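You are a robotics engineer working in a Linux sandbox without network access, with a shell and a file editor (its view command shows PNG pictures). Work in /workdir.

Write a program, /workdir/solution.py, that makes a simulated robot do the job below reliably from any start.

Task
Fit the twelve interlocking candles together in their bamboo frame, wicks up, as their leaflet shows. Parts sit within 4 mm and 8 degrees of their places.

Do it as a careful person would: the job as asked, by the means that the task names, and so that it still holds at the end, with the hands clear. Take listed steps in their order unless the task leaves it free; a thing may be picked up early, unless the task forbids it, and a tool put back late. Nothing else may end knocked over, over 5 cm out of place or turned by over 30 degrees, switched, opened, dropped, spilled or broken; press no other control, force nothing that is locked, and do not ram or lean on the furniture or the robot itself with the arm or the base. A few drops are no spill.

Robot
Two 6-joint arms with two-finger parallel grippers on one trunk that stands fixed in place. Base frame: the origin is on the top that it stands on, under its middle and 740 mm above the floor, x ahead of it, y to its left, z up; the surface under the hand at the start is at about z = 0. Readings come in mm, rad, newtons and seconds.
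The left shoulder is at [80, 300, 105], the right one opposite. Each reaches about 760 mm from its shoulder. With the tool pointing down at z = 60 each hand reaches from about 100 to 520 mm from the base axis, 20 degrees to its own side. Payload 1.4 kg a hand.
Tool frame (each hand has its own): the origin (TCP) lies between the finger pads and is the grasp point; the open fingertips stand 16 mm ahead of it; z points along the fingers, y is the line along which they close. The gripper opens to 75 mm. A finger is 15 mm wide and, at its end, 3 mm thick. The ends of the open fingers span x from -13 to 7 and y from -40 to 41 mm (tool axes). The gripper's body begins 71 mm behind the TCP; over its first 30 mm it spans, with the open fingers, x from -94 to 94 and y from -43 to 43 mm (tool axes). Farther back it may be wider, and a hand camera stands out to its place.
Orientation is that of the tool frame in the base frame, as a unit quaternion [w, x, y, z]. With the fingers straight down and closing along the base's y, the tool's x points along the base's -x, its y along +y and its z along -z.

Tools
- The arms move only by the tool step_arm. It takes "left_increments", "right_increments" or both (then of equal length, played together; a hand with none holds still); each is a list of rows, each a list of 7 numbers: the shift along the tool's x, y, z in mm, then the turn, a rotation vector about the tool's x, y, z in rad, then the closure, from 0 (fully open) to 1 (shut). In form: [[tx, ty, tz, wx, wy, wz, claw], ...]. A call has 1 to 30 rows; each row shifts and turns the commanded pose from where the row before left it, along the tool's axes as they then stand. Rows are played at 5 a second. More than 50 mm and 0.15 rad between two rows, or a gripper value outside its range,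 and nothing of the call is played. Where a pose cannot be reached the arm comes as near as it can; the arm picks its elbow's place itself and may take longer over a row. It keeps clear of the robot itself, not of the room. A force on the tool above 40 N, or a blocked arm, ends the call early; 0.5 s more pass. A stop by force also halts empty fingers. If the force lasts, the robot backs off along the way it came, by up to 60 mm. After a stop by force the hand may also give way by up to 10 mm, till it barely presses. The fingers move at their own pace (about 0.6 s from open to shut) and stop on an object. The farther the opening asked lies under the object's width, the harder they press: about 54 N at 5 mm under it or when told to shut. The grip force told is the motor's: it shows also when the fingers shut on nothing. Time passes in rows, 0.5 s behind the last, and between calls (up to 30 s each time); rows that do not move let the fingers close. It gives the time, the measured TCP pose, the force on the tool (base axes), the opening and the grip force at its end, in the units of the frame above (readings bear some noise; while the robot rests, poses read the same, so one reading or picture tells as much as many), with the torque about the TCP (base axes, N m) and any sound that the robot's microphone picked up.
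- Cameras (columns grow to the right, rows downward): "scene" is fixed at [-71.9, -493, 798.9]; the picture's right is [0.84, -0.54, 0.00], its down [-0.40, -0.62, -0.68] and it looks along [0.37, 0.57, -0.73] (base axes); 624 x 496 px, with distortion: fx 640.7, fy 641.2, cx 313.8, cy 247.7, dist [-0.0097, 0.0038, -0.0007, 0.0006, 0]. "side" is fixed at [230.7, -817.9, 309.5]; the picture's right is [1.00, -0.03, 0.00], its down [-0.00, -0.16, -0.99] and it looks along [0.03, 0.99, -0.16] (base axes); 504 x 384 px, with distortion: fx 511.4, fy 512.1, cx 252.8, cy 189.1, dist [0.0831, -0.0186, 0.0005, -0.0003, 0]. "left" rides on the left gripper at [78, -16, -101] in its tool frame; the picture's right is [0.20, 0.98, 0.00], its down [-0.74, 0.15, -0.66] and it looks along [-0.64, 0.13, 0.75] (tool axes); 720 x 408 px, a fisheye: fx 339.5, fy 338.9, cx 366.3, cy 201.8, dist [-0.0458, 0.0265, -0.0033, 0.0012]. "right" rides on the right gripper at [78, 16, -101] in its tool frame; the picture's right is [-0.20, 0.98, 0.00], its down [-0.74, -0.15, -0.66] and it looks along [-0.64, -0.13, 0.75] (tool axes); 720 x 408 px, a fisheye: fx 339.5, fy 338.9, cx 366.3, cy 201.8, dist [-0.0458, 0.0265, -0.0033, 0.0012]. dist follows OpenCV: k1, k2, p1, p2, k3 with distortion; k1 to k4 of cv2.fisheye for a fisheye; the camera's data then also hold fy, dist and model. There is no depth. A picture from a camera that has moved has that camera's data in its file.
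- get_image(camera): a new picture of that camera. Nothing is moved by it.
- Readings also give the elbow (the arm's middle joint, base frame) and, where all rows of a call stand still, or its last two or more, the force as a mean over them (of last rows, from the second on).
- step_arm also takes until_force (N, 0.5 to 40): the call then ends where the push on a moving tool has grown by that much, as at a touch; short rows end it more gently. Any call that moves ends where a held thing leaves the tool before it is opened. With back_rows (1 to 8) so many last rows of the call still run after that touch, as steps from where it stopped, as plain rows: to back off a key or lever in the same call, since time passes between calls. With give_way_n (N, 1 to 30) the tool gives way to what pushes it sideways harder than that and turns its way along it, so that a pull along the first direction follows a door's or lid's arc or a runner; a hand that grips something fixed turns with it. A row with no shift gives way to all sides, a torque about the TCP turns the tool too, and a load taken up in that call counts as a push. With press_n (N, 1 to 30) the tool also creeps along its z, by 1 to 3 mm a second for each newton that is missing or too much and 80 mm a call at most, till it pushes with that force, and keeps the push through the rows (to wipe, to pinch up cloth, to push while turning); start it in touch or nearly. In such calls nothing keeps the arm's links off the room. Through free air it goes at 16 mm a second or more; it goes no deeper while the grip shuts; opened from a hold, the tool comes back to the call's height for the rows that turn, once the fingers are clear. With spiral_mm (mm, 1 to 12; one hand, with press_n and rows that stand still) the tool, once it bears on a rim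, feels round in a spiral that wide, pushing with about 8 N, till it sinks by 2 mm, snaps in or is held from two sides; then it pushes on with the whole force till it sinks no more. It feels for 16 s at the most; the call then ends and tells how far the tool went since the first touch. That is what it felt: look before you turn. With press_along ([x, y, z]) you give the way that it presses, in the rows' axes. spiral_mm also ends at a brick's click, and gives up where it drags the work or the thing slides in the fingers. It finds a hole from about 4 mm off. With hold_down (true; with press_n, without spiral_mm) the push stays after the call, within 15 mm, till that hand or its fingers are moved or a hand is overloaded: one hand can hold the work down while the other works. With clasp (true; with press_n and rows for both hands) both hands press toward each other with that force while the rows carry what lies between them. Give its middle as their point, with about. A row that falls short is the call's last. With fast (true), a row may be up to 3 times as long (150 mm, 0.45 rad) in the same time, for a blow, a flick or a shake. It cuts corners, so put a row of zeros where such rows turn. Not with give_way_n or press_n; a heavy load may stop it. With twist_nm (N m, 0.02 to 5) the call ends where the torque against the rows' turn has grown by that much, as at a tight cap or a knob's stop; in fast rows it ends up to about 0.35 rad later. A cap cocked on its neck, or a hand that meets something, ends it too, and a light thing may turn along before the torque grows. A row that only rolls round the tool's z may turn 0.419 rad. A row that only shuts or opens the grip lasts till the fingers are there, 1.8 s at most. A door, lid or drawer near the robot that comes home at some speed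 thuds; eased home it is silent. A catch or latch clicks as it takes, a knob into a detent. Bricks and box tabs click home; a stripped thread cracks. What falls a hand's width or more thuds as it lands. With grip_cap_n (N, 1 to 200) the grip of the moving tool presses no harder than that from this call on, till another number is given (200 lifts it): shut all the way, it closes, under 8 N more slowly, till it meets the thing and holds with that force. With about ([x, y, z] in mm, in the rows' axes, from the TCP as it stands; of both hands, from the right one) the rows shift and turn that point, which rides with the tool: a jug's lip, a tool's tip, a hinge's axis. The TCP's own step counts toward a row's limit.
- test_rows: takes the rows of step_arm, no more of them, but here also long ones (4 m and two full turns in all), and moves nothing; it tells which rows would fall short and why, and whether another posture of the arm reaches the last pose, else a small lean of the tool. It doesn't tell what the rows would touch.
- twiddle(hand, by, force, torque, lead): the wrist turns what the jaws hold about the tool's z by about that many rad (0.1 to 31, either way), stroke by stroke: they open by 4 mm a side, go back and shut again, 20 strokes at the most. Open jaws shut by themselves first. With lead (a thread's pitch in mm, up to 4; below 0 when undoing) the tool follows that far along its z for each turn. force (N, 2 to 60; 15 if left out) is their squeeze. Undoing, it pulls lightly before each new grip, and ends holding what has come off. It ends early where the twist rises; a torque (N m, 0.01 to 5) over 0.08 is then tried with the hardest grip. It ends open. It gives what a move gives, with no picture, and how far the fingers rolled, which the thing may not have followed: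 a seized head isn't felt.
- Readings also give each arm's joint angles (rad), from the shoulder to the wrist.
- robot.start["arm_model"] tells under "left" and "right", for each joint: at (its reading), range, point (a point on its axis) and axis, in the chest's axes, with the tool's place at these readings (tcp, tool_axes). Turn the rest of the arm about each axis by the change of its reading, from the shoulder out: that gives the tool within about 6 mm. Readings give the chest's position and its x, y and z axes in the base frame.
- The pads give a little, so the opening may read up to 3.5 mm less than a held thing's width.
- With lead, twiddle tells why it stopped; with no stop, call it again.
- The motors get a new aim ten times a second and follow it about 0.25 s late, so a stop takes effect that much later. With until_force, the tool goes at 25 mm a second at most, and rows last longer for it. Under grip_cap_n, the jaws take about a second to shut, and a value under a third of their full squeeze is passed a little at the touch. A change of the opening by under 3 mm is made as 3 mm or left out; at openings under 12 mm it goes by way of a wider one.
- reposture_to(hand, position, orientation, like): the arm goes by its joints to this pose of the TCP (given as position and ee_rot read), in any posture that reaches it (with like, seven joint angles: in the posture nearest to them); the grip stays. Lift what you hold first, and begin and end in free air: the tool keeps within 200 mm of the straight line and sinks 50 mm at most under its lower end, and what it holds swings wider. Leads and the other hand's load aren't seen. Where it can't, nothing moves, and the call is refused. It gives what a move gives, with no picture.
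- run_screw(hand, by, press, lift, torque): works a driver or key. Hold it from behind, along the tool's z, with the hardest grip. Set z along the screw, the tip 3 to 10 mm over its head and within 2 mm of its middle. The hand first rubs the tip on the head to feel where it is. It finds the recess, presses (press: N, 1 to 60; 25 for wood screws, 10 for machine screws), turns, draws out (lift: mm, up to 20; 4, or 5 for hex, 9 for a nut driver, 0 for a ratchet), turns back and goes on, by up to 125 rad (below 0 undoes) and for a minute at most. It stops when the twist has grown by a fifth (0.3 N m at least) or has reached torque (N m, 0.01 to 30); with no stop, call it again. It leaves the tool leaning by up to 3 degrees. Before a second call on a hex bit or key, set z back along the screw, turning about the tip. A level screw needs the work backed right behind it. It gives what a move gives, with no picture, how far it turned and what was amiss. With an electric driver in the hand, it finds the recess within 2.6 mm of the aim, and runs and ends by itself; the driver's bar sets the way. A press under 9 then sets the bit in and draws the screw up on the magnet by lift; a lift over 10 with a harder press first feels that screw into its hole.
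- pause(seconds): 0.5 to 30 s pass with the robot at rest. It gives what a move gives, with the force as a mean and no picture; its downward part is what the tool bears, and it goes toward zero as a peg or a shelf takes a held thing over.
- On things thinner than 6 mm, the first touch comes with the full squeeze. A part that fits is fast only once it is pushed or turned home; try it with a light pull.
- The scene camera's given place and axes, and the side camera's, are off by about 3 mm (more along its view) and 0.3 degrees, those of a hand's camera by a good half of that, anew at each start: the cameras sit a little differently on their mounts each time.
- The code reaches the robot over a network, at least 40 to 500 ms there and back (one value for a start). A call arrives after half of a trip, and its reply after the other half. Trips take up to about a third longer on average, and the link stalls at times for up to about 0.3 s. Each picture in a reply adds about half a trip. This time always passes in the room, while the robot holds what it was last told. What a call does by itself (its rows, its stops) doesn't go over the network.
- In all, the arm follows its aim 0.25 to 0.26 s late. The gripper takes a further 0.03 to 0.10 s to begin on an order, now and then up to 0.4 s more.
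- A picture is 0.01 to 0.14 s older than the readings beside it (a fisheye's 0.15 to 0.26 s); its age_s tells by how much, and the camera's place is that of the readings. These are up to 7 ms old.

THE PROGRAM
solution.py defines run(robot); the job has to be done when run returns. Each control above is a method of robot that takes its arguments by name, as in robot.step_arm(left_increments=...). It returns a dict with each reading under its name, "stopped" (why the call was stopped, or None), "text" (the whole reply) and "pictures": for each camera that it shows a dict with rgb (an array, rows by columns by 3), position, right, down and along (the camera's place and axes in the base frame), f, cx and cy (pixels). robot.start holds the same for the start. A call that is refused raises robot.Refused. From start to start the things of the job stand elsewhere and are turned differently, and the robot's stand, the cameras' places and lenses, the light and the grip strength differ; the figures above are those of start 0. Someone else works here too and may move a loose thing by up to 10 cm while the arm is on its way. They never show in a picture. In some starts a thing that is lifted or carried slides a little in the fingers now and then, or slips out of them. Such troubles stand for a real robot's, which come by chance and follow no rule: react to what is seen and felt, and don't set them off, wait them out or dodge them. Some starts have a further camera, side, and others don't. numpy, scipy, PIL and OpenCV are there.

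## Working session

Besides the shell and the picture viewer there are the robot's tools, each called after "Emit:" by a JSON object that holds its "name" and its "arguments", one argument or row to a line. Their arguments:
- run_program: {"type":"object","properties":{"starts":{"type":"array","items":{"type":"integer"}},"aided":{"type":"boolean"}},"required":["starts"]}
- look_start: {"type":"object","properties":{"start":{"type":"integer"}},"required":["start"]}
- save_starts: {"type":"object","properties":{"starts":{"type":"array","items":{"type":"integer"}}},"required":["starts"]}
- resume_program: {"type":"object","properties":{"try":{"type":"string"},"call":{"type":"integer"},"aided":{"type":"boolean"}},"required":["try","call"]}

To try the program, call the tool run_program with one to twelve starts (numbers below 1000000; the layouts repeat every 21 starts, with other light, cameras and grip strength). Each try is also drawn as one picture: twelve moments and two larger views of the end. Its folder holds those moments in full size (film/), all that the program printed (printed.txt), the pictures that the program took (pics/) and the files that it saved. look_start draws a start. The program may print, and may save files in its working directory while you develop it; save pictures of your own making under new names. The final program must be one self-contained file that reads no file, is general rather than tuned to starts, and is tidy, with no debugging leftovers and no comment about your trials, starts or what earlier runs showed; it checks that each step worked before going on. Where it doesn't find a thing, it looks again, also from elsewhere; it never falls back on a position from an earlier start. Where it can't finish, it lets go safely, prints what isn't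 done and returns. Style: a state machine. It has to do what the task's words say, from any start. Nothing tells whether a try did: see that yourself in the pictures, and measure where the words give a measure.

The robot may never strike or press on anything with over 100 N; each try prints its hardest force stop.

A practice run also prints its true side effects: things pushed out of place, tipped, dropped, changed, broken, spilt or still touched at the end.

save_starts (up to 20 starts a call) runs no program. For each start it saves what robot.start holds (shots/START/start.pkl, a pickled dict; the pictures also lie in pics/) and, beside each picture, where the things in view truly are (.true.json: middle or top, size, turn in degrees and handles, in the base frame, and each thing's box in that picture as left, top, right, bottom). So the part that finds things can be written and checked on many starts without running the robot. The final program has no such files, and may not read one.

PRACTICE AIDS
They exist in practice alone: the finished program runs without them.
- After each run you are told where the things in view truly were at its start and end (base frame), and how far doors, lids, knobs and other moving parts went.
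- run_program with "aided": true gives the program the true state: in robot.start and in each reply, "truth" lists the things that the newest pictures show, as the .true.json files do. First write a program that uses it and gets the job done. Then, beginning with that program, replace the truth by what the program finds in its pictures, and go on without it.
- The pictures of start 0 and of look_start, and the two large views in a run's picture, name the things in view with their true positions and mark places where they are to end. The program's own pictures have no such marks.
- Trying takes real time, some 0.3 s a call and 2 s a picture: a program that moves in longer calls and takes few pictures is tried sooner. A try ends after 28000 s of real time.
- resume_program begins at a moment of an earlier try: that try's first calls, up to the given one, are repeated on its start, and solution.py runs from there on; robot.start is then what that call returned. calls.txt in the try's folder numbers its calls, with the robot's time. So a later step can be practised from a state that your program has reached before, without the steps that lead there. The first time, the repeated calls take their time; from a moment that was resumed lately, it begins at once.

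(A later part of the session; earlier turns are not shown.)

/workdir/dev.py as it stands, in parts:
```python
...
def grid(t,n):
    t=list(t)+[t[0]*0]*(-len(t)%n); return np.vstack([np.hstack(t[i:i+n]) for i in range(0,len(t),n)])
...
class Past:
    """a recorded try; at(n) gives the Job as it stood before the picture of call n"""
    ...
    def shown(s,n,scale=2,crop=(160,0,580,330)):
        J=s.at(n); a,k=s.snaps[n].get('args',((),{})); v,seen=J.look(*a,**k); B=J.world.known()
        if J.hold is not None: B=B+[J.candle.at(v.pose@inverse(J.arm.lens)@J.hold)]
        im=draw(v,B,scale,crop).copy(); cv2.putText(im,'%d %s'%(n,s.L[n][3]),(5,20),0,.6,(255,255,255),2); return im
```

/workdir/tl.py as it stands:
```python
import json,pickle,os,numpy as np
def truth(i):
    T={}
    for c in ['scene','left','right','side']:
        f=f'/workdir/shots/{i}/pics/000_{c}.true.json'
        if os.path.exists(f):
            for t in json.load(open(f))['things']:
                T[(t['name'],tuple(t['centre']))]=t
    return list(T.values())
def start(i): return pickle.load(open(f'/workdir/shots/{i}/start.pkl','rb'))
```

Emit:
{"name": "run_program", "arguments": {
  "starts": [21,22,24,26,28,30,31,32,35,36,38,39],
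  "aided": true
}}

```text
start 21: the program ran to its end; ended at 597 s after 297 calls; force stops 0; side effects: none; picture: runs/015_start21/film.png
truly, at the start (base frame, mm): bamboo candle frame middle [321.0, -19.0, 13.0], turned 92.0 degrees; yellow interlocking candle middle [455.0, 35.0, 17.0], turned 72.0 degrees; white interlocking candle middle [400.0, -164.0, 17.0], turned -145.0 degrees; grey interlocking candle middle [235.0, 124.0, 17.0], turned 155.0 degrees; purple interlocking candle middle [120.0, -115.0, 17.0], turned -160.0 degrees; teal interlocking candle middle [190.0, -85.0, 17.0], turned -178.0 degrees; pink interlocking candle middle [342.0, 191.0, 17.0], turned 176.0 degrees; green interlocking candle middle [452.0, 352.0, 17.0], turned -173.0 degrees; orange interlocking candle middle [486.0, -48.0, 17.0], turned 144.0 degrees; blue interlocking candle middle [183.0, 22.0, 17.0], turned 71.0 degrees; brown interlocking candle middle [485.0, 204.0, 17.0], turned -13.0 degrees; red interlocking candle middle [200.0, 231.0, 17.0], turned -45.0 degrees; black interlocking candle middle [230.0, 348.0, 17.0], turned 120.0 degrees; corner post middle [390.0, -290.0, 55.0], turned -90.0 degrees; corner post middle [440.0, -290.0, 55.0], turned -90.0 degrees; corner post middle [390.0, -240.0, 55.0], turned -90.0 degrees
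truly, at the end (base frame, mm): bamboo candle frame middle [321.0, -19.0, 13.0], turned 92.0 degrees; yellow interlocking candle middle [293.0, -69.0, 31.0], turned 92.0 degrees; white interlocking candle middle [286.0, -33.0, 31.0], turned 92.0 degrees; grey interlocking candle middle [290.0, -3.0, 31.0], turned 92.0 degrees; purple interlocking candle middle [289.0, 28.0, 31.0], turned 92.0 degrees; teal interlocking candle middle [323.0, -73.0, 31.0], turned 92.0 degrees; pink interlocking candle middle [322.0, -43.0, 31.0], turned 92.0 degrees; green interlocking candle middle [325.0, -1.0, 31.0], turned 92.0 degrees; orange interlocking candle middle [318.0, 34.0, 31.0], turned 92.0 degrees; blue interlocking candle middle [353.0, -67.0, 31.0], turned 92.0 degrees; brown interlocking candle middle [357.0, -37.0, 31.0], turned 92.0 degrees; red interlocking candle middle [355.0, -1.0, 31.0], turned 92.0 degrees; black interlocking candle middle [349.0, 35.0, 31.0], turned 92.0 degrees; smooth mould wall middle [226.0, -265.0, 48.0], turned -90.0 degrees; smooth mould wall middle [264.0, -265.0, 48.0], turned -90.0 degrees; fluted mould wall middle [302.0, -265.0, 48.0], turned -90.0 degrees
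All twelve candles stand in the frame.
real 1004 placed 12 | p:whi=1.4 p:gre=0.2 p:bla=0.6 p:gre=-0.6

start 22: the program ran to its end; ended at 621 s after 304 calls; force stops 0; side effects: none; picture: runs/015_start22/film.png
truly, at the start (base frame, mm): bamboo candle frame middle [378.0, 168.0, 13.0], turned -37.0 degrees; yellow interlocking candle middle [178.0, 349.0, 17.0], turned -130.0 degrees; white interlocking candle middle [437.0, -34.0, 17.0], turned 9.0 degrees; grey interlocking candle middle [495.0, 408.0, 17.0], turned 89.0 degrees; purple interlocking candle middle [146.0, 147.0, 17.0], turned 120.0 degrees; teal interlocking candle middle [259.0, 15.0, 17.0], turned -106.0 degrees; pink interlocking candle middle [416.0, 377.0, 17.0], turned -14.0 degrees; green interlocking candle middle [283.0, 337.0, 17.0], turned -41.0 degrees; orange interlocking candle middle [231.0, 237.0, 17.0], turned -8.0 degrees; blue interlocking candle middle [10.0, 92.0, 17.0], turned -177.0 degrees; brown interlocking candle middle [326.0, -10.0, 17.0], turned -99.0 degrees; red interlocking candle middle [174.0, 248.0, 17.0], turned -98.0 degrees; black interlocking candle middle [351.0, 425.0, 17.0], turned 1.0 degrees; wick pin middle [415.0, -242.0, 64.0], turned 90.0 degrees; corner post middle [390.0, -190.0, 55.0], turned -90.0 degrees; corner post middle [440.0, -190.0, 55.0], turned -90.0 degrees
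truly, at the end (base frame, mm): bamboo candle frame middle [378.0, 169.0, 13.0], turned -37.0 degrees; yellow interlocking candle middle [349.0, 233.0, 33.0], turned -37.0 degrees; white interlocking candle middle [389.0, 204.0, 31.0], turned -37.0 degrees; grey interlocking candle middle [411.0, 182.0, 31.0], turned -36.0 degrees; purple interlocking candle middle [435.0, 163.0, 31.0], turned -38.0 degrees; teal interlocking candle middle [335.0, 200.0, 31.0], turned -37.0 degrees; pink interlocking candle middle [359.0, 182.0, 31.0], turned -36.0 degrees; green interlocking candle middle [389.0, 154.0, 31.0], turned -37.0 degrees; orange interlocking candle middle [421.0, 136.0, 31.0], turned -38.0 degrees; blue interlocking candle middle [320.0, 173.0, 31.0], turned -37.0 degrees; brown interlocking candle middle [342.0, 150.0, 31.0], turned -37.0 degrees; red interlocking candle middle [370.0, 129.0, 31.0], turned -37.0 degrees; black interlocking candle middle [402.0, 112.0, 31.0], turned -38.0 degrees; smooth mould wall middle [226.0, -165.0, 48.0], turned -90.0 degrees; smooth mould wall middle [264.0, -165.0, 48.0], turned -90.0 degrees; fluted mould wall middle [302.0, -165.0, 48.0], turned -90.0 degrees
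All twelve candles stand in the frame.
real 1063 placed 12 | slide@51 search:white@67 p:whi=0.8 p:gre=0.7

start 24: the program ran to its end; ended at 672 s after 320 calls; force stops 0; side effects: none; picture: runs/015_start24/film.png
truly, at the start (base frame, mm): bamboo candle frame middle [226.0, 46.0, 13.0], turned 180.0 degrees; yellow interlocking candle middle [206.0, 275.0, 17.0], turned -94.0 degrees; white interlocking candle middle [235.0, -87.0, 17.0], turned -40.0 degrees; grey interlocking candle middle [448.0, 136.0, 17.0], turned 119.0 degrees; purple interlocking candle middle [244.0, 182.0, 17.0], turned 129.0 degrees; teal interlocking candle middle [72.0, -96.0, 17.0], turned 44.0 degrees; pink interlocking candle middle [357.0, 272.0, 17.0], turned 85.0 degrees; green interlocking candle middle [513.0, 351.0, 17.0], turned 23.0 degrees; orange interlocking candle middle [351.0, 108.0, 17.0], turned 75.0 degrees; blue interlocking candle middle [410.0, -93.0, 17.0], turned -8.0 degrees; brown interlocking candle middle [319.0, -160.0, 17.0], turned 29.0 degrees; red interlocking candle middle [310.0, 400.0, 17.0], turned 160.0 degrees; black interlocking candle middle [364.0, 16.0, 17.0], turned 8.0 degrees; corner post middle [390.0, -290.0, 55.0], turned -90.0 degrees; corner post middle [440.0, -290.0, 55.0], turned -90.0 degrees; corner post middle [390.0, -240.0, 55.0], turned -90.0 degrees
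truly, at the end (base frame, mm): bamboo candle frame middle [226.0, 46.0, 13.0], turned 180.0 degrees; yellow interlocking candle middle [275.0, 15.0, 31.0], turned 180.0 degrees; white interlocking candle middle [239.0, 9.0, 31.0], turned 180.0 degrees; grey interlocking candle middle [209.0, 15.0, 31.0], turned 180.0 degrees; purple interlocking candle middle [178.0, 15.0, 31.0], turned -180.0 degrees; teal interlocking candle middle [279.0, 45.0, 31.0], turned -180.0 degrees; pink interlocking candle middle [249.0, 46.0, 31.0], turned -180.0 degrees; green interlocking candle middle [208.0, 51.0, 31.0], turned -180.0 degrees; orange interlocking candle middle [173.0, 45.0, 31.0], turned 180.0 degrees; blue interlocking candle middle [274.0, 76.0, 31.0], turned 180.0 degrees; brown interlocking candle middle [244.0, 81.0, 31.0], turned 180.0 degrees; red interlocking candle middle [208.0, 81.0, 31.0], turned 180.0 degrees; black interlocking candle middle [173.0, 76.0, 31.0], turned 180.0 degrees; smooth mould wall middle [226.0, -265.0, 48.0], turned -90.0 degrees; smooth mould wall middle [264.0, -265.0, 48.0], turned -90.0 degrees; fluted mould wall middle [302.0, -265.0, 48.0], turned -90.0 degrees
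All twelve candles stand in the frame.
real 1109 placed 12 | slide@258 p:gre=0.1 p:bla=0.0

start 26: the program ran to its end; ended at 552 s after 251 calls; force stops 0; side effects: none; picture: runs/015_start26/film.png
truly, at the start (base frame, mm): bamboo candle frame middle [329.0, 231.0, 13.0], turned -97.0 degrees; yellow interlocking candle middle [202.0, 62.0, 17.0], turned -60.0 degrees; white interlocking candle middle [397.0, -54.0, 17.0], turned -162.0 degrees; grey interlocking candle middle [235.0, 379.0, 17.0], turned 168.0 degrees; purple interlocking candle middle [330.0, 60.0, 17.0], turned -149.0 degrees; teal interlocking candle middle [447.0, 103.0, 17.0], turned -53.0 degrees; pink interlocking candle middle [497.0, 436.0, 17.0], turned 1.0 degrees; green interlocking candle middle [116.0, 125.0, 17.0], turned 103.0 degrees; orange interlocking candle middle [199.0, 211.0, 17.0], turned -162.0 degrees; blue interlocking candle middle [114.0, 23.0, 17.0], turned -25.0 degrees; brown interlocking candle middle [444.0, 283.0, 17.0], turned -87.0 degrees; red interlocking candle middle [322.0, 466.0, 17.0], turned -93.0 degrees; black interlocking candle middle [186.0, 464.0, 17.0], turned -1.0 degrees; wick pin middle [415.0, -242.0, 64.0], turned 90.0 degrees; corner post middle [390.0, -190.0, 55.0], turned -90.0 degrees; corner post middle [440.0, -190.0, 55.0], turned -90.0 degrees
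truly, at the end (base frame, mm): bamboo candle frame middle [329.0, 231.0, 13.0], turned -97.0 degrees; yellow interlocking candle middle [365.0, 276.0, 31.0], turned -97.0 degrees; white interlocking candle middle [365.0, 240.0, 31.0], turned -97.0 degrees; grey interlocking candle middle [356.0, 209.0, 31.0], turned -97.0 degrees; purple interlocking candle middle [353.0, 179.0, 31.0], turned -98.0 degrees; teal interlocking candle middle [335.0, 284.0, 31.0], turned -97.0 degrees; pink interlocking candle middle [332.0, 254.0, 31.0], turned -97.0 degrees; green interlocking candle middle [321.0, 214.0, 31.0], turned -97.0 degrees; orange interlocking candle middle [322.0, 178.0, 31.0], turned -97.0 degrees; blue interlocking candle middle [305.0, 282.0, 31.0], turned -97.0 degrees; brown interlocking candle middle [296.0, 253.0, 31.0], turned -97.0 degrees; red interlocking candle middle [291.0, 218.0, 31.0], turned -97.0 degrees; black interlocking candle middle [293.0, 183.0, 31.0], turned -97.0 degrees; smooth mould wall middle [226.0, -165.0, 48.0], turned -90.0 degrees; smooth mould wall middle [264.0, -165.0, 48.0], turned -90.0 degrees; fluted mould wall middle [302.0, -165.0, 48.0], turned -90.0 degrees
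All twelve candles stand in the frame.
real 967 placed 12 | p:gre=0.2

start 28: the program ran to its end; ended at 712 s after 304 calls; force stops 0; side effects: none; picture: runs/015_start28/film.png
truly, at the start (base frame, mm): bamboo candle frame middle [386.0, -1.0, 13.0], turned 174.0 degrees; yellow interlocking candle middle [205.0, 313.0, 17.0], turned 153.0 degrees; white interlocking candle middle [247.0, -48.0, 17.0], turned 89.0 degrees; grey interlocking candle middle [307.0, 358.0, 17.0], turned -169.0 degrees; purple interlocking candle middle [280.0, 243.0, 17.0], turned -92.0 degrees; teal interlocking candle middle [145.0, -108.0, 17.0], turned -154.0 degrees; pink interlocking candle middle [351.0, 186.0, 17.0], turned 98.0 degrees; green interlocking candle middle [398.0, 337.0, 17.0], turned 33.0 degrees; orange interlocking candle middle [173.0, 222.0, 17.0], turned -72.0 degrees; blue interlocking candle middle [257.0, -147.0, 17.0], turned -92.0 degrees; brown interlocking candle middle [95.0, 83.0, 17.0], turned -10.0 degrees; red interlocking candle middle [178.0, 79.0, 17.0], turned 35.0 degrees; black interlocking candle middle [380.0, 259.0, 17.0], turned -158.0 degrees; corner post middle [390.0, -290.0, 55.0], turned -90.0 degrees; corner post middle [440.0, -290.0, 55.0], turned -90.0 degrees; corner post middle [390.0, -240.0, 55.0], turned -90.0 degrees
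truly, at the end (base frame, mm): bamboo candle frame middle [386.0, -1.0, 13.0], turned 174.0 degrees; yellow interlocking candle middle [430.0, -35.0, 31.0], turned 174.0 degrees; white interlocking candle middle [395.0, -37.0, 31.0], turned 174.0 degrees; grey interlocking candle middle [365.0, -29.0, 31.0], turned 175.0 degrees; purple interlocking candle middle [334.0, -27.0, 31.0], turned 174.0 degrees; teal interlocking candle middle [438.0, -6.0, 31.0], turned 174.0 degrees; pink interlocking candle middle [408.0, -3.0, 31.0], turned 174.0 degrees; green interlocking candle middle [368.0, 6.0, 31.0], turned 175.0 degrees; orange interlocking candle middle [332.0, 4.0, 31.0], turned 174.0 degrees; blue interlocking candle middle [436.0, 25.0, 31.0], turned 174.0 degrees; brown interlocking candle middle [407.0, 33.0, 31.0], turned 174.0 degrees; red interlocking candle middle [371.0, 36.0, 31.0], turned 174.0 degrees; black interlocking candle middle [335.0, 35.0, 31.0], turned 174.0 degrees; smooth mould wall middle [226.0, -265.0, 48.0], turned -90.0 degrees; smooth mould wall middle [264.0, -265.0, 48.0], turned -90.0 degrees; fluted mould wall middle [302.0, -265.0, 48.0], turned -90.0 degrees
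A move ended early: left hand out of reach, approached as far as the arm can
All twelve candles stand in the frame.
real 1151 placed 12 | recover:brown@233 p:bla=-0.4

start 30: the program ran to its end; ended at 589 s after 285 calls; force stops 0; side effects: none; picture: runs/015_start30/film.png
truly, at the start (base frame, mm): bamboo candle frame middle [295.0, 115.0, 13.0], turned -80.0 degrees; yellow interlocking candle middle [358.0, 279.0, 17.0], turned 94.0 degrees; white interlocking candle middle [558.0, -74.0, 17.0], turned -113.0 degrees; grey interlocking candle middle [477.0, 66.0, 17.0], turned 10.0 degrees; purple interlocking candle middle [224.0, -105.0, 17.0], turned -112.0 degrees; teal interlocking candle middle [315.0, -104.0, 17.0], turned -99.0 degrees; pink interlocking candle middle [255.0, 342.0, 17.0], turned -11.0 degrees; green interlocking candle middle [421.0, 360.0, 17.0], turned 1.0 degrees; orange interlocking candle middle [132.0, -49.0, 17.0], turned -64.0 degrees; blue interlocking candle middle [131.0, 46.0, 17.0], turned 13.0 degrees; brown interlocking candle middle [450.0, -4.0, 17.0], turned 25.0 degrees; red interlocking candle middle [254.0, 251.0, 17.0], turned 2.0 degrees; black interlocking candle middle [357.0, 447.0, 17.0], turned -23.0 degrees; corner post middle [390.0, -240.0, 55.0], turned -90.0 degrees; wick pin middle [415.0, -292.0, 64.0], turned 90.0 degrees; corner post middle [440.0, -240.0, 55.0], turned -90.0 degrees
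truly, at the end (base frame, mm): bamboo candle frame middle [295.0, 115.0, 13.0], turned -80.0 degrees; yellow interlocking candle middle [316.0, 168.0, 31.0], turned -80.0 degrees; white interlocking candle middle [328.0, 134.0, 31.0], turned -79.0 degrees; grey interlocking candle middle [328.0, 103.0, 31.0], turned -78.0 degrees; purple interlocking candle middle [335.0, 73.0, 31.0], turned -80.0 degrees; teal interlocking candle middle [285.0, 168.0, 31.0], turned -80.0 degrees; pink interlocking candle middle [291.0, 138.0, 31.0], turned -79.0 degrees; green interlocking candle middle [294.0, 96.0, 31.0], turned -78.0 degrees; orange interlocking candle middle [306.0, 63.0, 31.0], turned -80.0 degrees; blue interlocking candle middle [256.0, 157.0, 31.0], turned -79.0 degrees; brown interlocking candle middle [257.0, 126.0, 31.0], turned -80.0 degrees; red interlocking candle middle [263.0, 91.0, 31.0], turned -79.0 degrees; black interlocking candle middle [275.0, 58.0, 31.0], turned -79.0 degrees; smooth mould wall middle [226.0, -215.0, 48.0], turned -90.0 degrees; smooth mould wall middle [264.0, -215.0, 48.0], turned -90.0 degrees; fluted mould wall middle [302.0, -215.0, 48.0], turned -90.0 degrees
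All twelve candles stand in the frame.
real 1013 placed 12 | p:bro=0.7 p:bla=1.2

start 31: the program did not end by itself; ended at 46 s after 24 calls; force stops 0; side effects: none; picture: runs/015_start31/film.png
truly, at the start (base frame, mm): bamboo candle frame middle [332.0, 106.0, 13.0], turned -87.0 degrees; yellow interlocking candle middle [342.0, 242.0, 17.0], turned 1.0 degrees; white interlocking candle middle [479.0, 25.0, 17.0], turned 72.0 degrees; grey interlocking candle middle [342.0, 328.0, 17.0], turned 10.0 degrees; purple interlocking candle middle [177.0, -127.0, 17.0], turned -153.0 degrees; teal interlocking candle middle [346.0, -33.0, 17.0], turned 146.0 degrees; pink interlocking candle middle [267.0, 310.0, 17.0], turned 39.0 degrees; green interlocking candle middle [464.0, 173.0, 17.0], turned 44.0 degrees; orange interlocking candle middle [189.0, 175.0, 17.0], turned -88.0 degrees; blue interlocking candle middle [356.0, -106.0, 17.0], turned 0.0 degrees; brown interlocking candle middle [222.0, 94.0, 17.0], turned 111.0 degrees; red interlocking candle middle [506.0, 380.0, 17.0], turned 163.0 degrees; black interlocking candle middle [128.0, -21.0, 17.0], turned -161.0 degrees; corner post middle [390.0, -290.0, 55.0], turned -90.0 degrees; corner post middle [440.0, -290.0, 55.0], turned -90.0 degrees; corner post middle [390.0, -240.0, 55.0], turned -90.0 degrees
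truly, at the end (base frame, mm): bamboo candle frame middle [332.0, 106.0, 13.0], turned -87.0 degrees; yellow interlocking candle middle [342.0, 242.0, 17.0], turned 1.0 degrees; white interlocking candle middle [479.0, 25.0, 17.0], turned 72.0 degrees; grey interlocking candle middle [342.0, 328.0, 17.0], turned 10.0 degrees; purple interlocking candle middle [177.0, -127.0, 17.0], turned -153.0 degrees; teal interlocking candle middle [346.0, -33.0, 17.0], turned 146.0 degrees; pink interlocking candle middle [267.0, 310.0, 17.0], turned 39.0 degrees; green interlocking candle middle [464.0, 173.0, 17.0], turned 44.0 degrees; orange interlocking candle middle [189.0, 175.0, 17.0], turned -88.0 degrees; blue interlocking candle middle [356.0, -106.0, 17.0], turned 0.0 degrees; brown interlocking candle middle [222.0, 94.0, 17.0], turned 111.0 degrees; red interlocking candle middle [506.0, 380.0, 17.0], turned 163.0 degrees; black interlocking candle middle [128.0, -21.0, 17.0], turned -161.0 degrees; smooth mould wall middle [226.0, -265.0, 48.0], turned -90.0 degrees; smooth mould wall middle [264.0, -265.0, 48.0], turned -90.0 degrees; fluted mould wall middle [302.0, -265.0, 48.0], turned -90.0 degrees

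start 32: the program ran to its end; ended at 860 s after 417 calls; force stops 0; side effects: none; picture: runs/015_start32/film.png
truly, at the start (base frame, mm): bamboo candle frame middle [211.0, 153.0, 13.0], turned -85.0 degrees; yellow interlocking candle middle [410.0, 407.0, 17.0], turned -46.0 degrees; white interlocking candle middle [423.0, -44.0, 17.0], turned -1.0 degrees; grey interlocking candle middle [401.0, 129.0, 17.0], turned 124.0 degrees; purple interlocking candle middle [89.0, -47.0, 17.0], turned 177.0 degrees; teal interlocking candle middle [352.0, 59.0, 17.0], turned -67.0 degrees; pink interlocking candle middle [151.0, 390.0, 17.0], turned -137.0 degrees; green interlocking candle middle [277.0, 358.0, 17.0], turned 17.0 degrees; orange interlocking candle middle [245.0, 1.0, 17.0], turned 118.0 degrees; blue interlocking candle middle [220.0, -75.0, 17.0], turned 85.0 degrees; brown interlocking candle middle [371.0, -105.0, 17.0], turned 39.0 degrees; red interlocking candle middle [47.0, 109.0, 17.0], turned -95.0 degrees; black interlocking candle middle [416.0, 225.0, 17.0], turned 23.0 degrees; corner post middle [390.0, -240.0, 55.0], turned -90.0 degrees; wick pin middle [365.0, -292.0, 64.0], turned 90.0 degrees; corner post middle [340.0, -240.0, 55.0], turned -90.0 degrees
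truly, at the end (base frame, mm): bamboo candle frame middle [211.0, 154.0, 13.0], turned -85.0 degrees; yellow interlocking candle middle [236.0, 205.0, 31.0], turned -85.0 degrees; white interlocking candle middle [245.0, 170.0, 31.0], turned -85.0 degrees; grey interlocking candle middle [242.0, 139.0, 31.0], turned -85.0 degrees; purple interlocking candle middle [245.0, 108.0, 31.0], turned -85.0 degrees; teal interlocking candle middle [206.0, 207.0, 31.0], turned -85.0 degrees; pink interlocking candle middle [208.0, 177.0, 31.0], turned -85.0 degrees; green interlocking candle middle [207.0, 136.0, 31.0], turned -85.0 degrees; orange interlocking candle middle [216.0, 101.0, 31.0], turned -85.0 degrees; blue interlocking candle middle [176.0, 199.0, 31.0], turned -85.0 degrees; brown interlocking candle middle [173.0, 169.0, 31.0], turned -85.0 degrees; red interlocking candle middle [177.0, 133.0, 31.0], turned -84.0 degrees; black interlocking candle middle [186.0, 98.0, 31.0], turned -84.0 degrees; smooth mould wall middle [214.0, -215.0, 48.0], turned -90.0 degrees; fluted mould wall middle [252.0, -215.0, 48.0], turned -90.0 degrees; smooth mould wall middle [176.0, -215.0, 48.0], turned -90.0 degrees
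All twelve candles stand in the frame.
real 1408 placed 12 | back_out:grey@81 back_out:grey@94 back_out:grey@107 put_aside:grey@108 p:gre=4.6 regrip:grey@137 back_out:grey@140 slide@143 p:gre=5.1 regrip:grey@159 back_out:grey@162 slide@165 p:gre=5.0 regrip:grey@181 back_out:grey@184 put_aside:grey@185 slide@187

start 35: the program ran to its end; ended at 643 s after 290 calls; force stops 0; side effects: none; picture: runs/015_start35/film.png
truly, at the start (base frame, mm): bamboo candle frame middle [369.0, 79.0, 13.0], turned -26.0 degrees; yellow interlocking candle middle [247.0, 265.0, 17.0], turned 158.0 degrees; white interlocking candle middle [330.0, -109.0, 17.0], turned 141.0 degrees; grey interlocking candle middle [472.0, 271.0, 17.0], turned 102.0 degrees; purple interlocking candle middle [186.0, -82.0, 17.0], turned 24.0 degrees; teal interlocking candle middle [325.0, -173.0, 17.0], turned -82.0 degrees; pink interlocking candle middle [376.0, 248.0, 17.0], turned 174.0 degrees; green interlocking candle middle [446.0, 364.0, 17.0], turned -169.0 degrees; orange interlocking candle middle [192.0, 178.0, 17.0], turned 60.0 degrees; blue interlocking candle middle [426.0, -104.0, 17.0], turned 17.0 degrees; brown interlocking candle middle [129.0, 81.0, 17.0], turned -65.0 degrees; red interlocking candle middle [152.0, 337.0, 17.0], turned -110.0 degrees; black interlocking candle middle [349.0, 397.0, 17.0], turned 50.0 degrees; corner post middle [390.0, -290.0, 55.0], turned -90.0 degrees; corner post middle [440.0, -290.0, 55.0], turned -90.0 degrees; corner post middle [390.0, -240.0, 55.0], turned -90.0 degrees
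truly, at the end (base frame, mm): bamboo candle frame middle [369.0, 79.0, 13.0], turned -26.0 degrees; yellow interlocking candle middle [338.0, 127.0, 31.0], turned -26.0 degrees; white interlocking candle middle [372.0, 116.0, 31.0], turned -27.0 degrees; grey interlocking candle middle [397.0, 97.0, 31.0], turned -26.0 degrees; purple interlocking candle middle [424.0, 84.0, 31.0], turned -26.0 degrees; teal interlocking candle middle [320.0, 102.0, 31.0], turned -26.0 degrees; pink interlocking candle middle [347.0, 89.0, 31.0], turned -27.0 degrees; green interlocking candle middle [381.0, 66.0, 31.0], turned -26.0 degrees; orange interlocking candle middle [416.0, 55.0, 31.0], turned -26.0 degrees; blue interlocking candle middle [311.0, 73.0, 31.0], turned -26.0 degrees; brown interlocking candle middle [335.0, 55.0, 31.0], turned -26.0 degrees; red interlocking candle middle [367.0, 39.0, 31.0], turned -26.0 degrees; black interlocking candle middle [403.0, 28.0, 31.0], turned -26.0 degrees; smooth mould wall middle [226.0, -265.0, 48.0], turned -90.0 degrees; smooth mould wall middle [264.0, -265.0, 48.0], turned -90.0 degrees; fluted mould wall middle [302.0, -265.0, 48.0], turned -90.0 degrees
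All twelve candles stand in the frame.
real 1053 placed 12 | search:teal@103 p:bro=0.1

start 36: the program did not end by itself; ended at 55 s after 24 calls; force stops 0; side effects: none; picture: runs/015_start36/film.png
truly, at the start (base frame, mm): bamboo candle frame middle [311.0, 157.0, 13.0], turned 172.0 degrees; yellow interlocking candle middle [171.0, 210.0, 17.0], turned 92.0 degrees; white interlocking candle middle [568.0, -21.0, 17.0], turned -138.0 degrees; grey interlocking candle middle [450.0, 338.0, 17.0], turned -66.0 degrees; purple interlocking candle middle [144.0, 140.0, 17.0], turned 119.0 degrees; teal interlocking candle middle [45.0, 122.0, 17.0], turned -43.0 degrees; pink interlocking candle middle [282.0, 434.0, 17.0], turned -72.0 degrees; green interlocking candle middle [408.0, 419.0, 17.0], turned -145.0 degrees; orange interlocking candle middle [416.0, 2.0, 17.0], turned 56.0 degrees; blue interlocking candle middle [282.0, -19.0, 17.0], turned -27.0 degrees; brown interlocking candle middle [450.0, 207.0, 17.0], turned -139.0 degrees; red interlocking candle middle [149.0, 341.0, 17.0], turned -160.0 degrees; black interlocking candle middle [384.0, 287.0, 17.0], turned 89.0 degrees; wick pin middle [415.0, -242.0, 64.0], turned 90.0 degrees; corner post middle [390.0, -190.0, 55.0], turned -90.0 degrees; corner post middle [440.0, -190.0, 55.0], turned -90.0 degrees
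truly, at the end (base frame, mm): bamboo candle frame middle [311.0, 157.0, 13.0], turned 172.0 degrees; yellow interlocking candle middle [171.0, 210.0, 17.0], turned 92.0 degrees; white interlocking candle middle [568.0, -21.0, 17.0], turned -138.0 degrees; grey interlocking candle middle [450.0, 338.0, 17.0], turned -66.0 degrees; purple interlocking candle middle [144.0, 140.0, 17.0], turned 119.0 degrees; teal interlocking candle middle [45.0, 122.0, 17.0], turned -43.0 degrees; pink interlocking candle middle [282.0, 434.0, 17.0], turned -72.0 degrees; green interlocking candle middle [408.0, 419.0, 17.0], turned -145.0 degrees; orange interlocking candle middle [416.0, 2.0, 17.0], turned 56.0 degrees; blue interlocking candle middle [282.0, -19.0, 17.0], turned -27.0 degrees; brown interlocking candle middle [450.0, 207.0, 17.0], turned -139.0 degrees; red interlocking candle middle [149.0, 341.0, 17.0], turned -160.0 degrees; black interlocking candle middle [384.0, 287.0, 17.0], turned 89.0 degrees; smooth mould wall middle [226.0, -165.0, 48.0], turned -90.0 degrees; smooth mould wall middle [264.0, -165.0, 48.0], turned -90.0 degrees; fluted mould wall middle [302.0, -165.0, 48.0], turned -90.0 degrees

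start 38: the program did not end by itself; ended at 45 s after 24 calls; force stops 0; side effects: none; picture: runs/015_start38/film.png
truly, at the start (base frame, mm): bamboo candle frame middle [324.0, 84.0, 13.0], turned -90.0 degrees; yellow interlocking candle middle [380.0, 228.0, 17.0], turned -55.0 degrees; white interlocking candle middle [405.0, -131.0, 17.0], turned 52.0 degrees; grey interlocking candle middle [446.0, 14.0, 17.0], turned -32.0 degrees; purple interlocking candle middle [269.0, -79.0, 17.0], turned 63.0 degrees; teal interlocking candle middle [265.0, -149.0, 17.0], turned 12.0 degrees; pink interlocking candle middle [95.0, 106.0, 17.0], turned 78.0 degrees; green interlocking candle middle [213.0, 225.0, 17.0], turned 141.0 degrees; orange interlocking candle middle [515.0, -169.0, 17.0], turned 24.0 degrees; blue interlocking candle middle [140.0, -26.0, 17.0], turned 83.0 degrees; brown interlocking candle middle [435.0, -61.0, 17.0], turned -53.0 degrees; red interlocking candle middle [235.0, 340.0, 17.0], turned 10.0 degrees; black interlocking candle middle [177.0, 114.0, 17.0], turned 77.0 degrees; corner post middle [390.0, -290.0, 55.0], turned -90.0 degrees; corner post middle [440.0, -290.0, 55.0], turned -90.0 degrees; corner post middle [390.0, -240.0, 55.0], turned -90.0 degrees
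truly, at the end (base frame, mm): bamboo candle frame middle [324.0, 84.0, 13.0], turned -90.0 degrees; yellow interlocking candle middle [380.0, 228.0, 17.0], turned -55.0 degrees; white interlocking candle middle [405.0, -131.0, 17.0], turned 52.0 degrees; grey interlocking candle middle [446.0, 14.0, 17.0], turned -32.0 degrees; purple interlocking candle middle [269.0, -79.0, 17.0], turned 63.0 degrees; teal interlocking candle middle [265.0, -149.0, 17.0], turned 12.0 degrees; pink interlocking candle middle [95.0, 106.0, 17.0], turned 78.0 degrees; green interlocking candle middle [213.0, 225.0, 17.0], turned 141.0 degrees; orange interlocking candle middle [515.0, -169.0, 17.0], turned 24.0 degrees; blue interlocking candle middle [140.0, -26.0, 17.0], turned 83.0 degrees; brown interlocking candle middle [435.0, -61.0, 17.0], turned -53.0 degrees; red interlocking candle middle [235.0, 340.0, 17.0], turned 10.0 degrees; black interlocking candle middle [177.0, 114.0, 17.0], turned 77.0 degrees; smooth mould wall middle [226.0, -265.0, 48.0], turned -90.0 degrees; smooth mould wall middle [264.0, -265.0, 48.0], turned -90.0 degrees; fluted mould wall middle [302.0, -265.0, 48.0], turned -90.0 degrees

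start 39: the program ran to its end; ended at 712 s after 331 calls; force stops 0; side effects: none; picture: runs/015_start39/film.png
truly, at the start (base frame, mm): bamboo candle frame middle [352.0, 5.0, 13.0], turned -174.0 degrees; yellow interlocking candle middle [242.0, 241.0, 17.0], turned -82.0 degrees; white interlocking candle middle [91.0, -100.0, 17.0], turned -49.0 degrees; grey interlocking candle middle [136.0, 166.0, 17.0], turned -127.0 degrees; purple interlocking candle middle [142.0, 43.0, 17.0], turned 148.0 degrees; teal interlocking candle middle [393.0, -152.0, 17.0], turned 141.0 degrees; pink interlocking candle middle [243.0, 142.0, 17.0], turned -99.0 degrees; green interlocking candle middle [447.0, 300.0, 17.0], turned -126.0 degrees; orange interlocking candle middle [258.0, -147.0, 17.0], turned 147.0 degrees; blue interlocking candle middle [499.0, -145.0, 17.0], turned -163.0 degrees; brown interlocking candle middle [421.0, 142.0, 17.0], turned 151.0 degrees; red interlocking candle middle [356.0, 227.0, 17.0], turned 116.0 degrees; black interlocking candle middle [171.0, -32.0, 17.0], turned -103.0 degrees; corner post middle [390.0, -290.0, 55.0], turned -90.0 degrees; corner post middle [440.0, -290.0, 55.0], turned -90.0 degrees; corner post middle [390.0, -240.0, 55.0], turned -90.0 degrees
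truly, at the end (base frame, mm): bamboo candle frame middle [352.0, 5.0, 13.0], turned -174.0 degrees; yellow interlocking candle middle [405.0, -21.0, 31.0], turned -174.0 degrees; white interlocking candle middle [369.0, -30.0, 31.0], turned -175.0 degrees; grey interlocking candle middle [338.0, -28.0, 31.0], turned -175.0 degrees; purple interlocking candle middle [308.0, -31.0, 31.0], turned -176.0 degrees; teal interlocking candle middle [407.0, 9.0, 31.0], turned -174.0 degrees; pink interlocking candle middle [377.0, 6.0, 31.0], turned -175.0 degrees; green interlocking candle middle [336.0, 8.0, 31.0], turned -176.0 degrees; orange interlocking candle middle [301.0, 0.0, 31.0], turned -177.0 degrees; blue interlocking candle middle [416.0, -113.0, 23.0], turned 165.0 degrees; brown interlocking candle middle [369.0, 43.0, 31.0], turned -176.0 degrees; red interlocking candle middle [334.0, 39.0, 31.0], turned -176.0 degrees; black interlocking candle middle [299.0, 30.0, 31.0], turned -175.0 degrees; smooth mould wall middle [226.0, -265.0, 48.0], turned -90.0 degrees; smooth mould wall middle [264.0, -265.0, 48.0], turned -90.0 degrees; fluted mould wall middle [302.0, -265.0, 48.0], turned -90.0 degrees
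A move ended early: stopped in row 10 (right hand): the held thing left the tool; the commanded pose is now the measured one
All twelve candles stand in the frame.
real 1165 placed 12 | search:green@141 p:gre=0.3 put_aside:blue@195 recover:blue@207 search:blue@209 p:blu=-2.5 search:blue@232 p:bla=0.9 regrip:black@313 p:bla=-0.1
```

```bash
cd /workdir; ls runs/015_start31; tail -3 runs/015_start31/calls.txt; cat runs/015_start31/printed.txt | tail; cat runs/015_start31/trace.txt; for s in 21 22 24 26 28 30 32 35 39; do head -1 runs/015_start$s/trace.txt; done; for s in 0 2 4 6; do head -1 runs/014_start$s/trace.txt; done; free -g; nproc
```

```text
calls.txt
film
film.png
pics
printed.txt
solution.py
trace.txt
22 41.2 s step_arm
23 41.4 s get_image
24 46.0 s step_arm
[24|10|34] survey -> choose 
[24|10|36] survey -> choose 
[24|10|41] survey -> choose 
[24|10|40] survey -> choose 
[24|10|42] survey -> choose 
[24|10|41] survey -> choose 
[24|10|43] survey -> choose 
[24|10|43] survey -> choose 
[24|10|39] survey -> choose 
[24|10|38] survey -> choose 
[24|10|30] survey -> choose 
[24|10|32] survey -> choose 
[24|10|36] survey -> choose 
[24|10|27] survey -> choose 
               total        used        free      shared  buff/cache   available
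Mem:               3           0           3           0           0           3
Swap:              0           0           0
2
```

View /workdir/runs/015_start22/film.png

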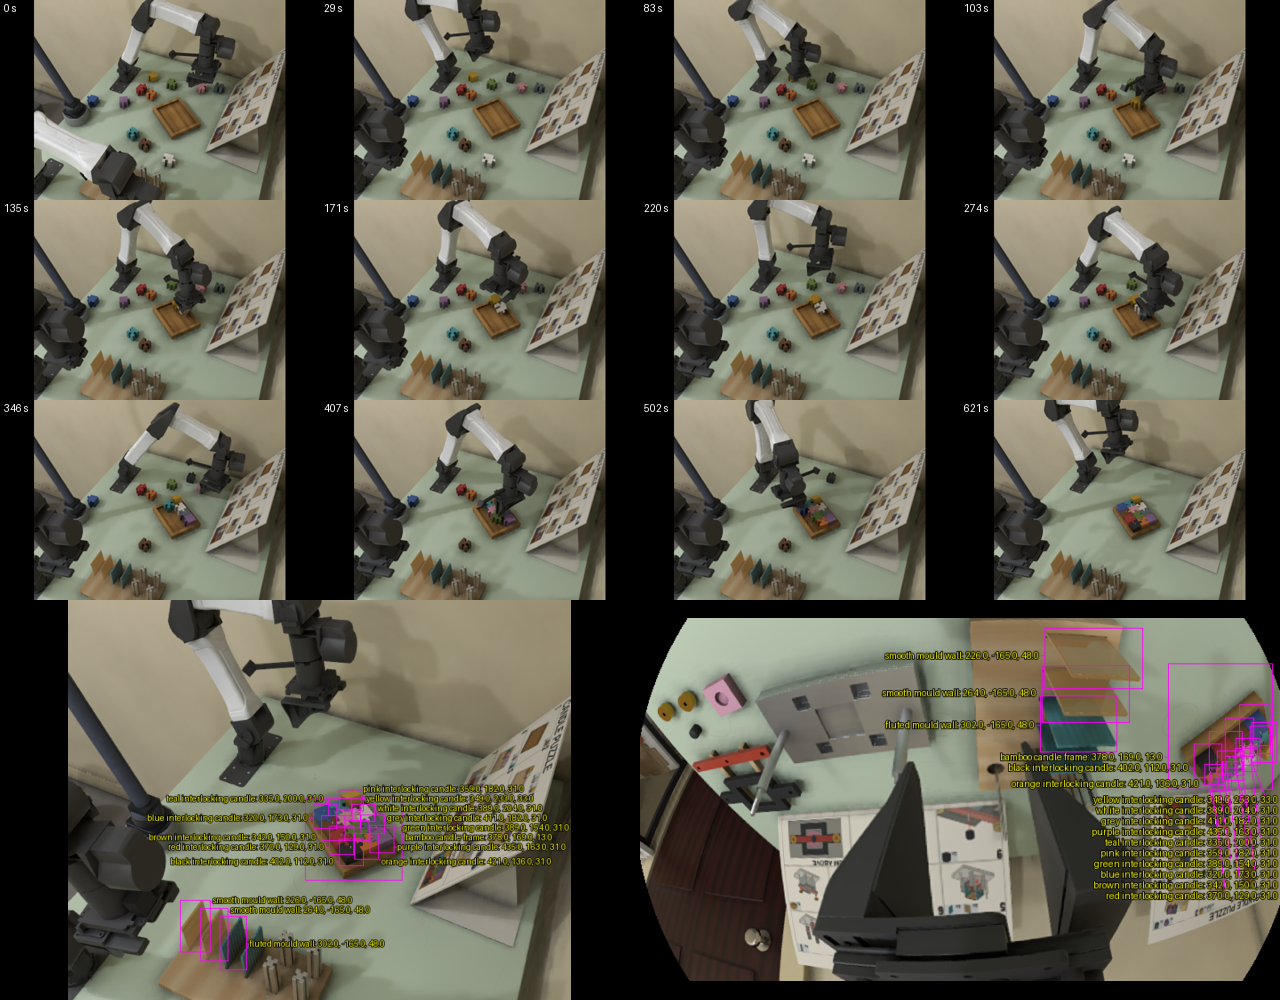

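```bash
cd /workdir && cat > t28.py <<'E'
from dev import *
import resource
P=Past('015_start22')
for n in sorted(P.snaps):
    t=[x for x in P.L[n][2]['truth'] if 'yellow' in x['name']]
    if t and (n<70 or n>285): print(n,P.L[n][3],{k:v for k,v in t[0].items() if k in('centre','yaw','size','tilt','up')})
print(t[0] if t else None)
E
python3 t28.py
```

```text
26 approach {'centre': [178.0, 349.0, 17.0], 'size': [46.0, 46.0, 34.0], 'yaw': -130.0, 'tilt': 0}
32 align {'centre': [355.0, 219.0, 78.0], 'size': [46.0, 46.0, 34.0], 'yaw': -37.0, 'tilt': 0}
34 align {'centre': [358.0, 222.0, 70.0], 'size': [46.0, 46.0, 34.0], 'yaw': -37.0, 'tilt': 1}
43 check {'centre': [357.0, 220.0, 31.0], 'size': [46.0, 46.0, 34.0], 'yaw': -37.0, 'tilt': 0}
45 approach {'centre': [357.0, 220.0, 31.0], 'size': [46.0, 46.0, 34.0], 'yaw': -37.0, 'tilt': 0}
51 align {'centre': [357.0, 220.0, 31.0], 'size': [46.0, 46.0, 34.0], 'yaw': -37.0, 'tilt': 0}
53 align {'centre': [357.0, 220.0, 31.0], 'size': [46.0, 46.0, 34.0], 'yaw': -37.0, 'tilt': 0}
63 check {'centre': [343.0, 227.0, 41.0], 'size': [46.0, 46.0, 34.0], 'yaw': -38.0, 'tilt': 31}
65 check {'centre': [343.0, 227.0, 41.0], 'size': [46.0, 46.0, 34.0], 'yaw': -38.0, 'tilt': 31}
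67 check {'centre': [343.0, 227.0, 41.0], 'size': [46.0, 46.0, 34.0], 'yaw': -38.0, 'tilt': 31}
69 search {'centre': [343.0, 227.0, 41.0], 'size': [46.0, 46.0, 34.0], 'yaw': -38.0, 'tilt': 31}
287 align {'centre': [349.0, 233.0, 33.0], 'size': [46.0, 46.0, 34.0], 'yaw': -37.0, 'tilt': 90}
289 align {'centre': [349.0, 233.0, 33.0], 'size': [46.0, 46.0, 34.0], 'yaw': -37.0, 'tilt': 90}
296 check {'centre': [349.0, 233.0, 33.0], 'size': [46.0, 46.0, 34.0], 'yaw': -37.0, 'tilt': 90}
298 inspect {'centre': [349.0, 233.0, 33.0], 'size': [46.0, 46.0, 34.0], 'yaw': -37.0, 'tilt': 90}
300 inspect {'centre': [349.0, 233.0, 33.0], 'size': [46.0, 46.0, 34.0], 'yaw': -37.0, 'tilt': 90}
303 inspect {'centre': [349.0, 233.0, 33.0], 'size': [46.0, 46.0, 34.0], 'yaw': -37.0, 'tilt': 90}
{'name': 'yellow interlocking candle', 'centre': [349.0, 233.0, 33.0], 'size': [46.0, 46.0, 34.0], 'yaw': -37.0, 'tilt': 90, 'foot_top_z': [3.0, 64.0]}
```

```bash
cd /workdir && cat > t28.py <<'E'
from dev import *
P=Past(sys.argv[1]); names=sys.argv[2].split(','); a,b=map(int,sys.argv[3:5])
for n in range(a,b+1):
    if P.L[n][0]!='get_image': continue
    s=''
    for nm in names:
        t=[x for x in P.L[n][2]['truth'] if x['name'].startswith(nm)]
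        if t: s+=' | %s %s y%d t%d'%(nm[:3],[int(c) for c in t[0]['centre']],t[0]['yaw'],t[0]['tilt'])
    print(n,P.L[n][3],s)
E
python3 t28.py 015_start22 white,yellow 44 110; sed -n 60,100p runs/015_start22/trace.txt | cut -c1-200; cat > t29.py <<'E'
from dev import *
P=Past(sys.argv[1]); sc=int(sys.argv[2]); ims=[P.shown(int(n),sc) for n in sys.argv[3:]]
cv2.imwrite('v/a.png',grid(ims,min(len(ims),2 if sc>1 else 3)))
E
python3 t29.py 015_start22 2 51 53
```

```text
45 approach  | whi [437, -34, 17] y9 t0 | yel [357, 220, 31] y-37 t0
51 align  | whi [391, 203, 83] y-37 t0 | yel [357, 220, 31] y-37 t0
53 align  | whi [389, 202, 70] y-37 t10 | yel [357, 220, 31] y-37 t0
63 check  | whi [386, 201, 40] y-36 t33 | yel [343, 227, 41] y-38 t31
65 check  | whi [386, 201, 40] y-36 t33 | yel [343, 227, 41] y-38 t31
67 check  | whi [386, 201, 40] y-36 t33 | yel [343, 227, 41] y-38 t31
69 search  | whi [386, 201, 40] y-36 t33 | yel [343, 227, 41] y-38 t31
71 search  | whi [386, 201, 40] y-36 t33 | yel [343, 227, 41] y-38 t31
74 search  | whi [386, 201, 40] y-36 t33 | yel [343, 227, 41] y-38 t31
76 search  | whi [386, 201, 40] y-36 t33 | yel [343, 227, 41] y-38 t31
78 search  | whi [386, 201, 40] y-36 t33 | yel [343, 227, 41] y-38 t31
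80 search  | whi [386, 201, 40] y-36 t33 | yel [343, 227, 41] y-38 t31
83 search  | whi [386, 201, 40] y-36 t33 | yel [343, 227, 41] y-38 t31
86 search  | whi [386, 201, 40] y-36 t33 | yel [343, 227, 41] y-38 t31
88 search  | whi [386, 201, 40] y-36 t33 | yel [343, 227, 41] y-38 t31
90 search  | whi [386, 201, 40] y-36 t33 | yel [343, 227, 41] y-38 t31
97 check  | whi [386, 202, 31] y-34 t0 | yel [343, 227, 40] y-39 t33
99 approach  | whi [386, 202, 31] y-34 t0 | yel [343, 227, 40] y-39 t33
105 align  | whi [386, 202, 31] y-34 t0 | yel [343, 227, 40] y-39 t33
107 align  | whi [386, 202, 31] y-34 t0 | yel [343, 227, 40] y-39 t33
[69|21|55]    look gre pin gre bro bla fra shift [ 0.5 -0.   0. ] 
[70|21|55]      settle 7 [ 0.47  0.66 -0.05]
[71|22|56]    look gre pur pin ora red bla fra shift [-0.6  0.1 -0.3] 
[73|22|56]      settle 9 [ 0.3  -0.28 -0.61]
[74|23|57]    look pur tea ora blu bro red fra shift [ 0.1 -1.  -0. ] 
[75|23|57]      settle 6 [0.29 0.43 1.42]
[76|24|59]    look gre pin fra shift [ 0.4  0.2 -0.3] 
[77|24|59]      settle 7 [ 0.28 -1.26 -1.24]
[78|25|61]    look gre pur pin gre ora red fra shift [-0.3  1.6 -0.2] 
[79|25|61]      settle 9 [0.19 0.71 0.45]
[80|26|62]    look gre tea pin gre ora bro bla fra shift [0.  0.3 1. ] 
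[81|26|62]      settle 6 [-1.01 -0.69 -1.29]
[82|26|62]      settle 13 [ 1.29 -0.2   1.48]
[83|27|63]    look pur pin gre ora red bla fra shift [-1.5 -1.  -2.9] 
[84|27|63]      settle 13 [-0.59  0.53 -0.03]
[85|27|63]      settle 9 [-0.12  0.22  1.78]
[86|28|65]    look gre pin bla fra shift [ 0.7 -1.7 -1. ] 
[87|28|65]      settle 7 [0.14 0.67 0.95]
[88|29|66]    look gre pin gre ora red bla fra shift [-0.7  0.3  0.2] 
[89|29|66]      settle 10 [ 0.06 -1.86 -1.96]
[90|30|67]    look gre pin gre bla fra shift [0.1 0.3 0.4] 
[90|30|67]    judge white [-1.35 -5.03  5.63] tilt 1.0 yaw 1.0
[90|30|67] search -> press 
[91|30|67]      settle 8 [ 0.02  0.55 -1.01]
[92|30|67]      glide to 8.0 [ 0.74 -0.65  0.88] F [0.1 0.4 0.7]
[93|30|67]      glide to 2.0 [-0.27 -0.43  1.24] F [-0.5  1.2  0.1]
[94|30|67]      glide to -4.0 [ 0.04 -0.62  4.78] F [ 3.  -1.4 14.7]
[95|30|67]      glide to 28.0 [ 0.04 -0.68 -1.85] F [-0.3  0.9 -1.4]
[96|30|67]      settle 1 [-0.35 -0.27  0.74]
[96|30|67] press -> check felt 0.8
[97|31|69]    look gre tea pin bro fra shift [ 0.3 -0.1 -0.3] 
[97|31|69]    judge white [-2.01 -4.75  1.78] tilt 0.5 yaw 3.1
[97|31|69] check -> choose 
[97|31|69] choose -> approach grey left (2, 8, 0) IN at [492. 418.]
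[98|31|69]      settle 12 [-0.42 -1.32  0.12]
[99|32|69]    look gre pin gre bla shift [ 0.8 -1.2  0.2] 
[100|32|69]      settle 1 [ 1.14 -0.31  0.26]
[100|32|69] approach -> grip 
[101|32|69]      glide to 0.0 [0.69 0.06 0.65] F [-2.   0.4 -0.6]
[103|32|69]      glide to 28.0 [ 0.91  0.88 -1.61] F [-1.7 -0.6 -1.9]
[103|32|69] grip -> carry width 34.3
```

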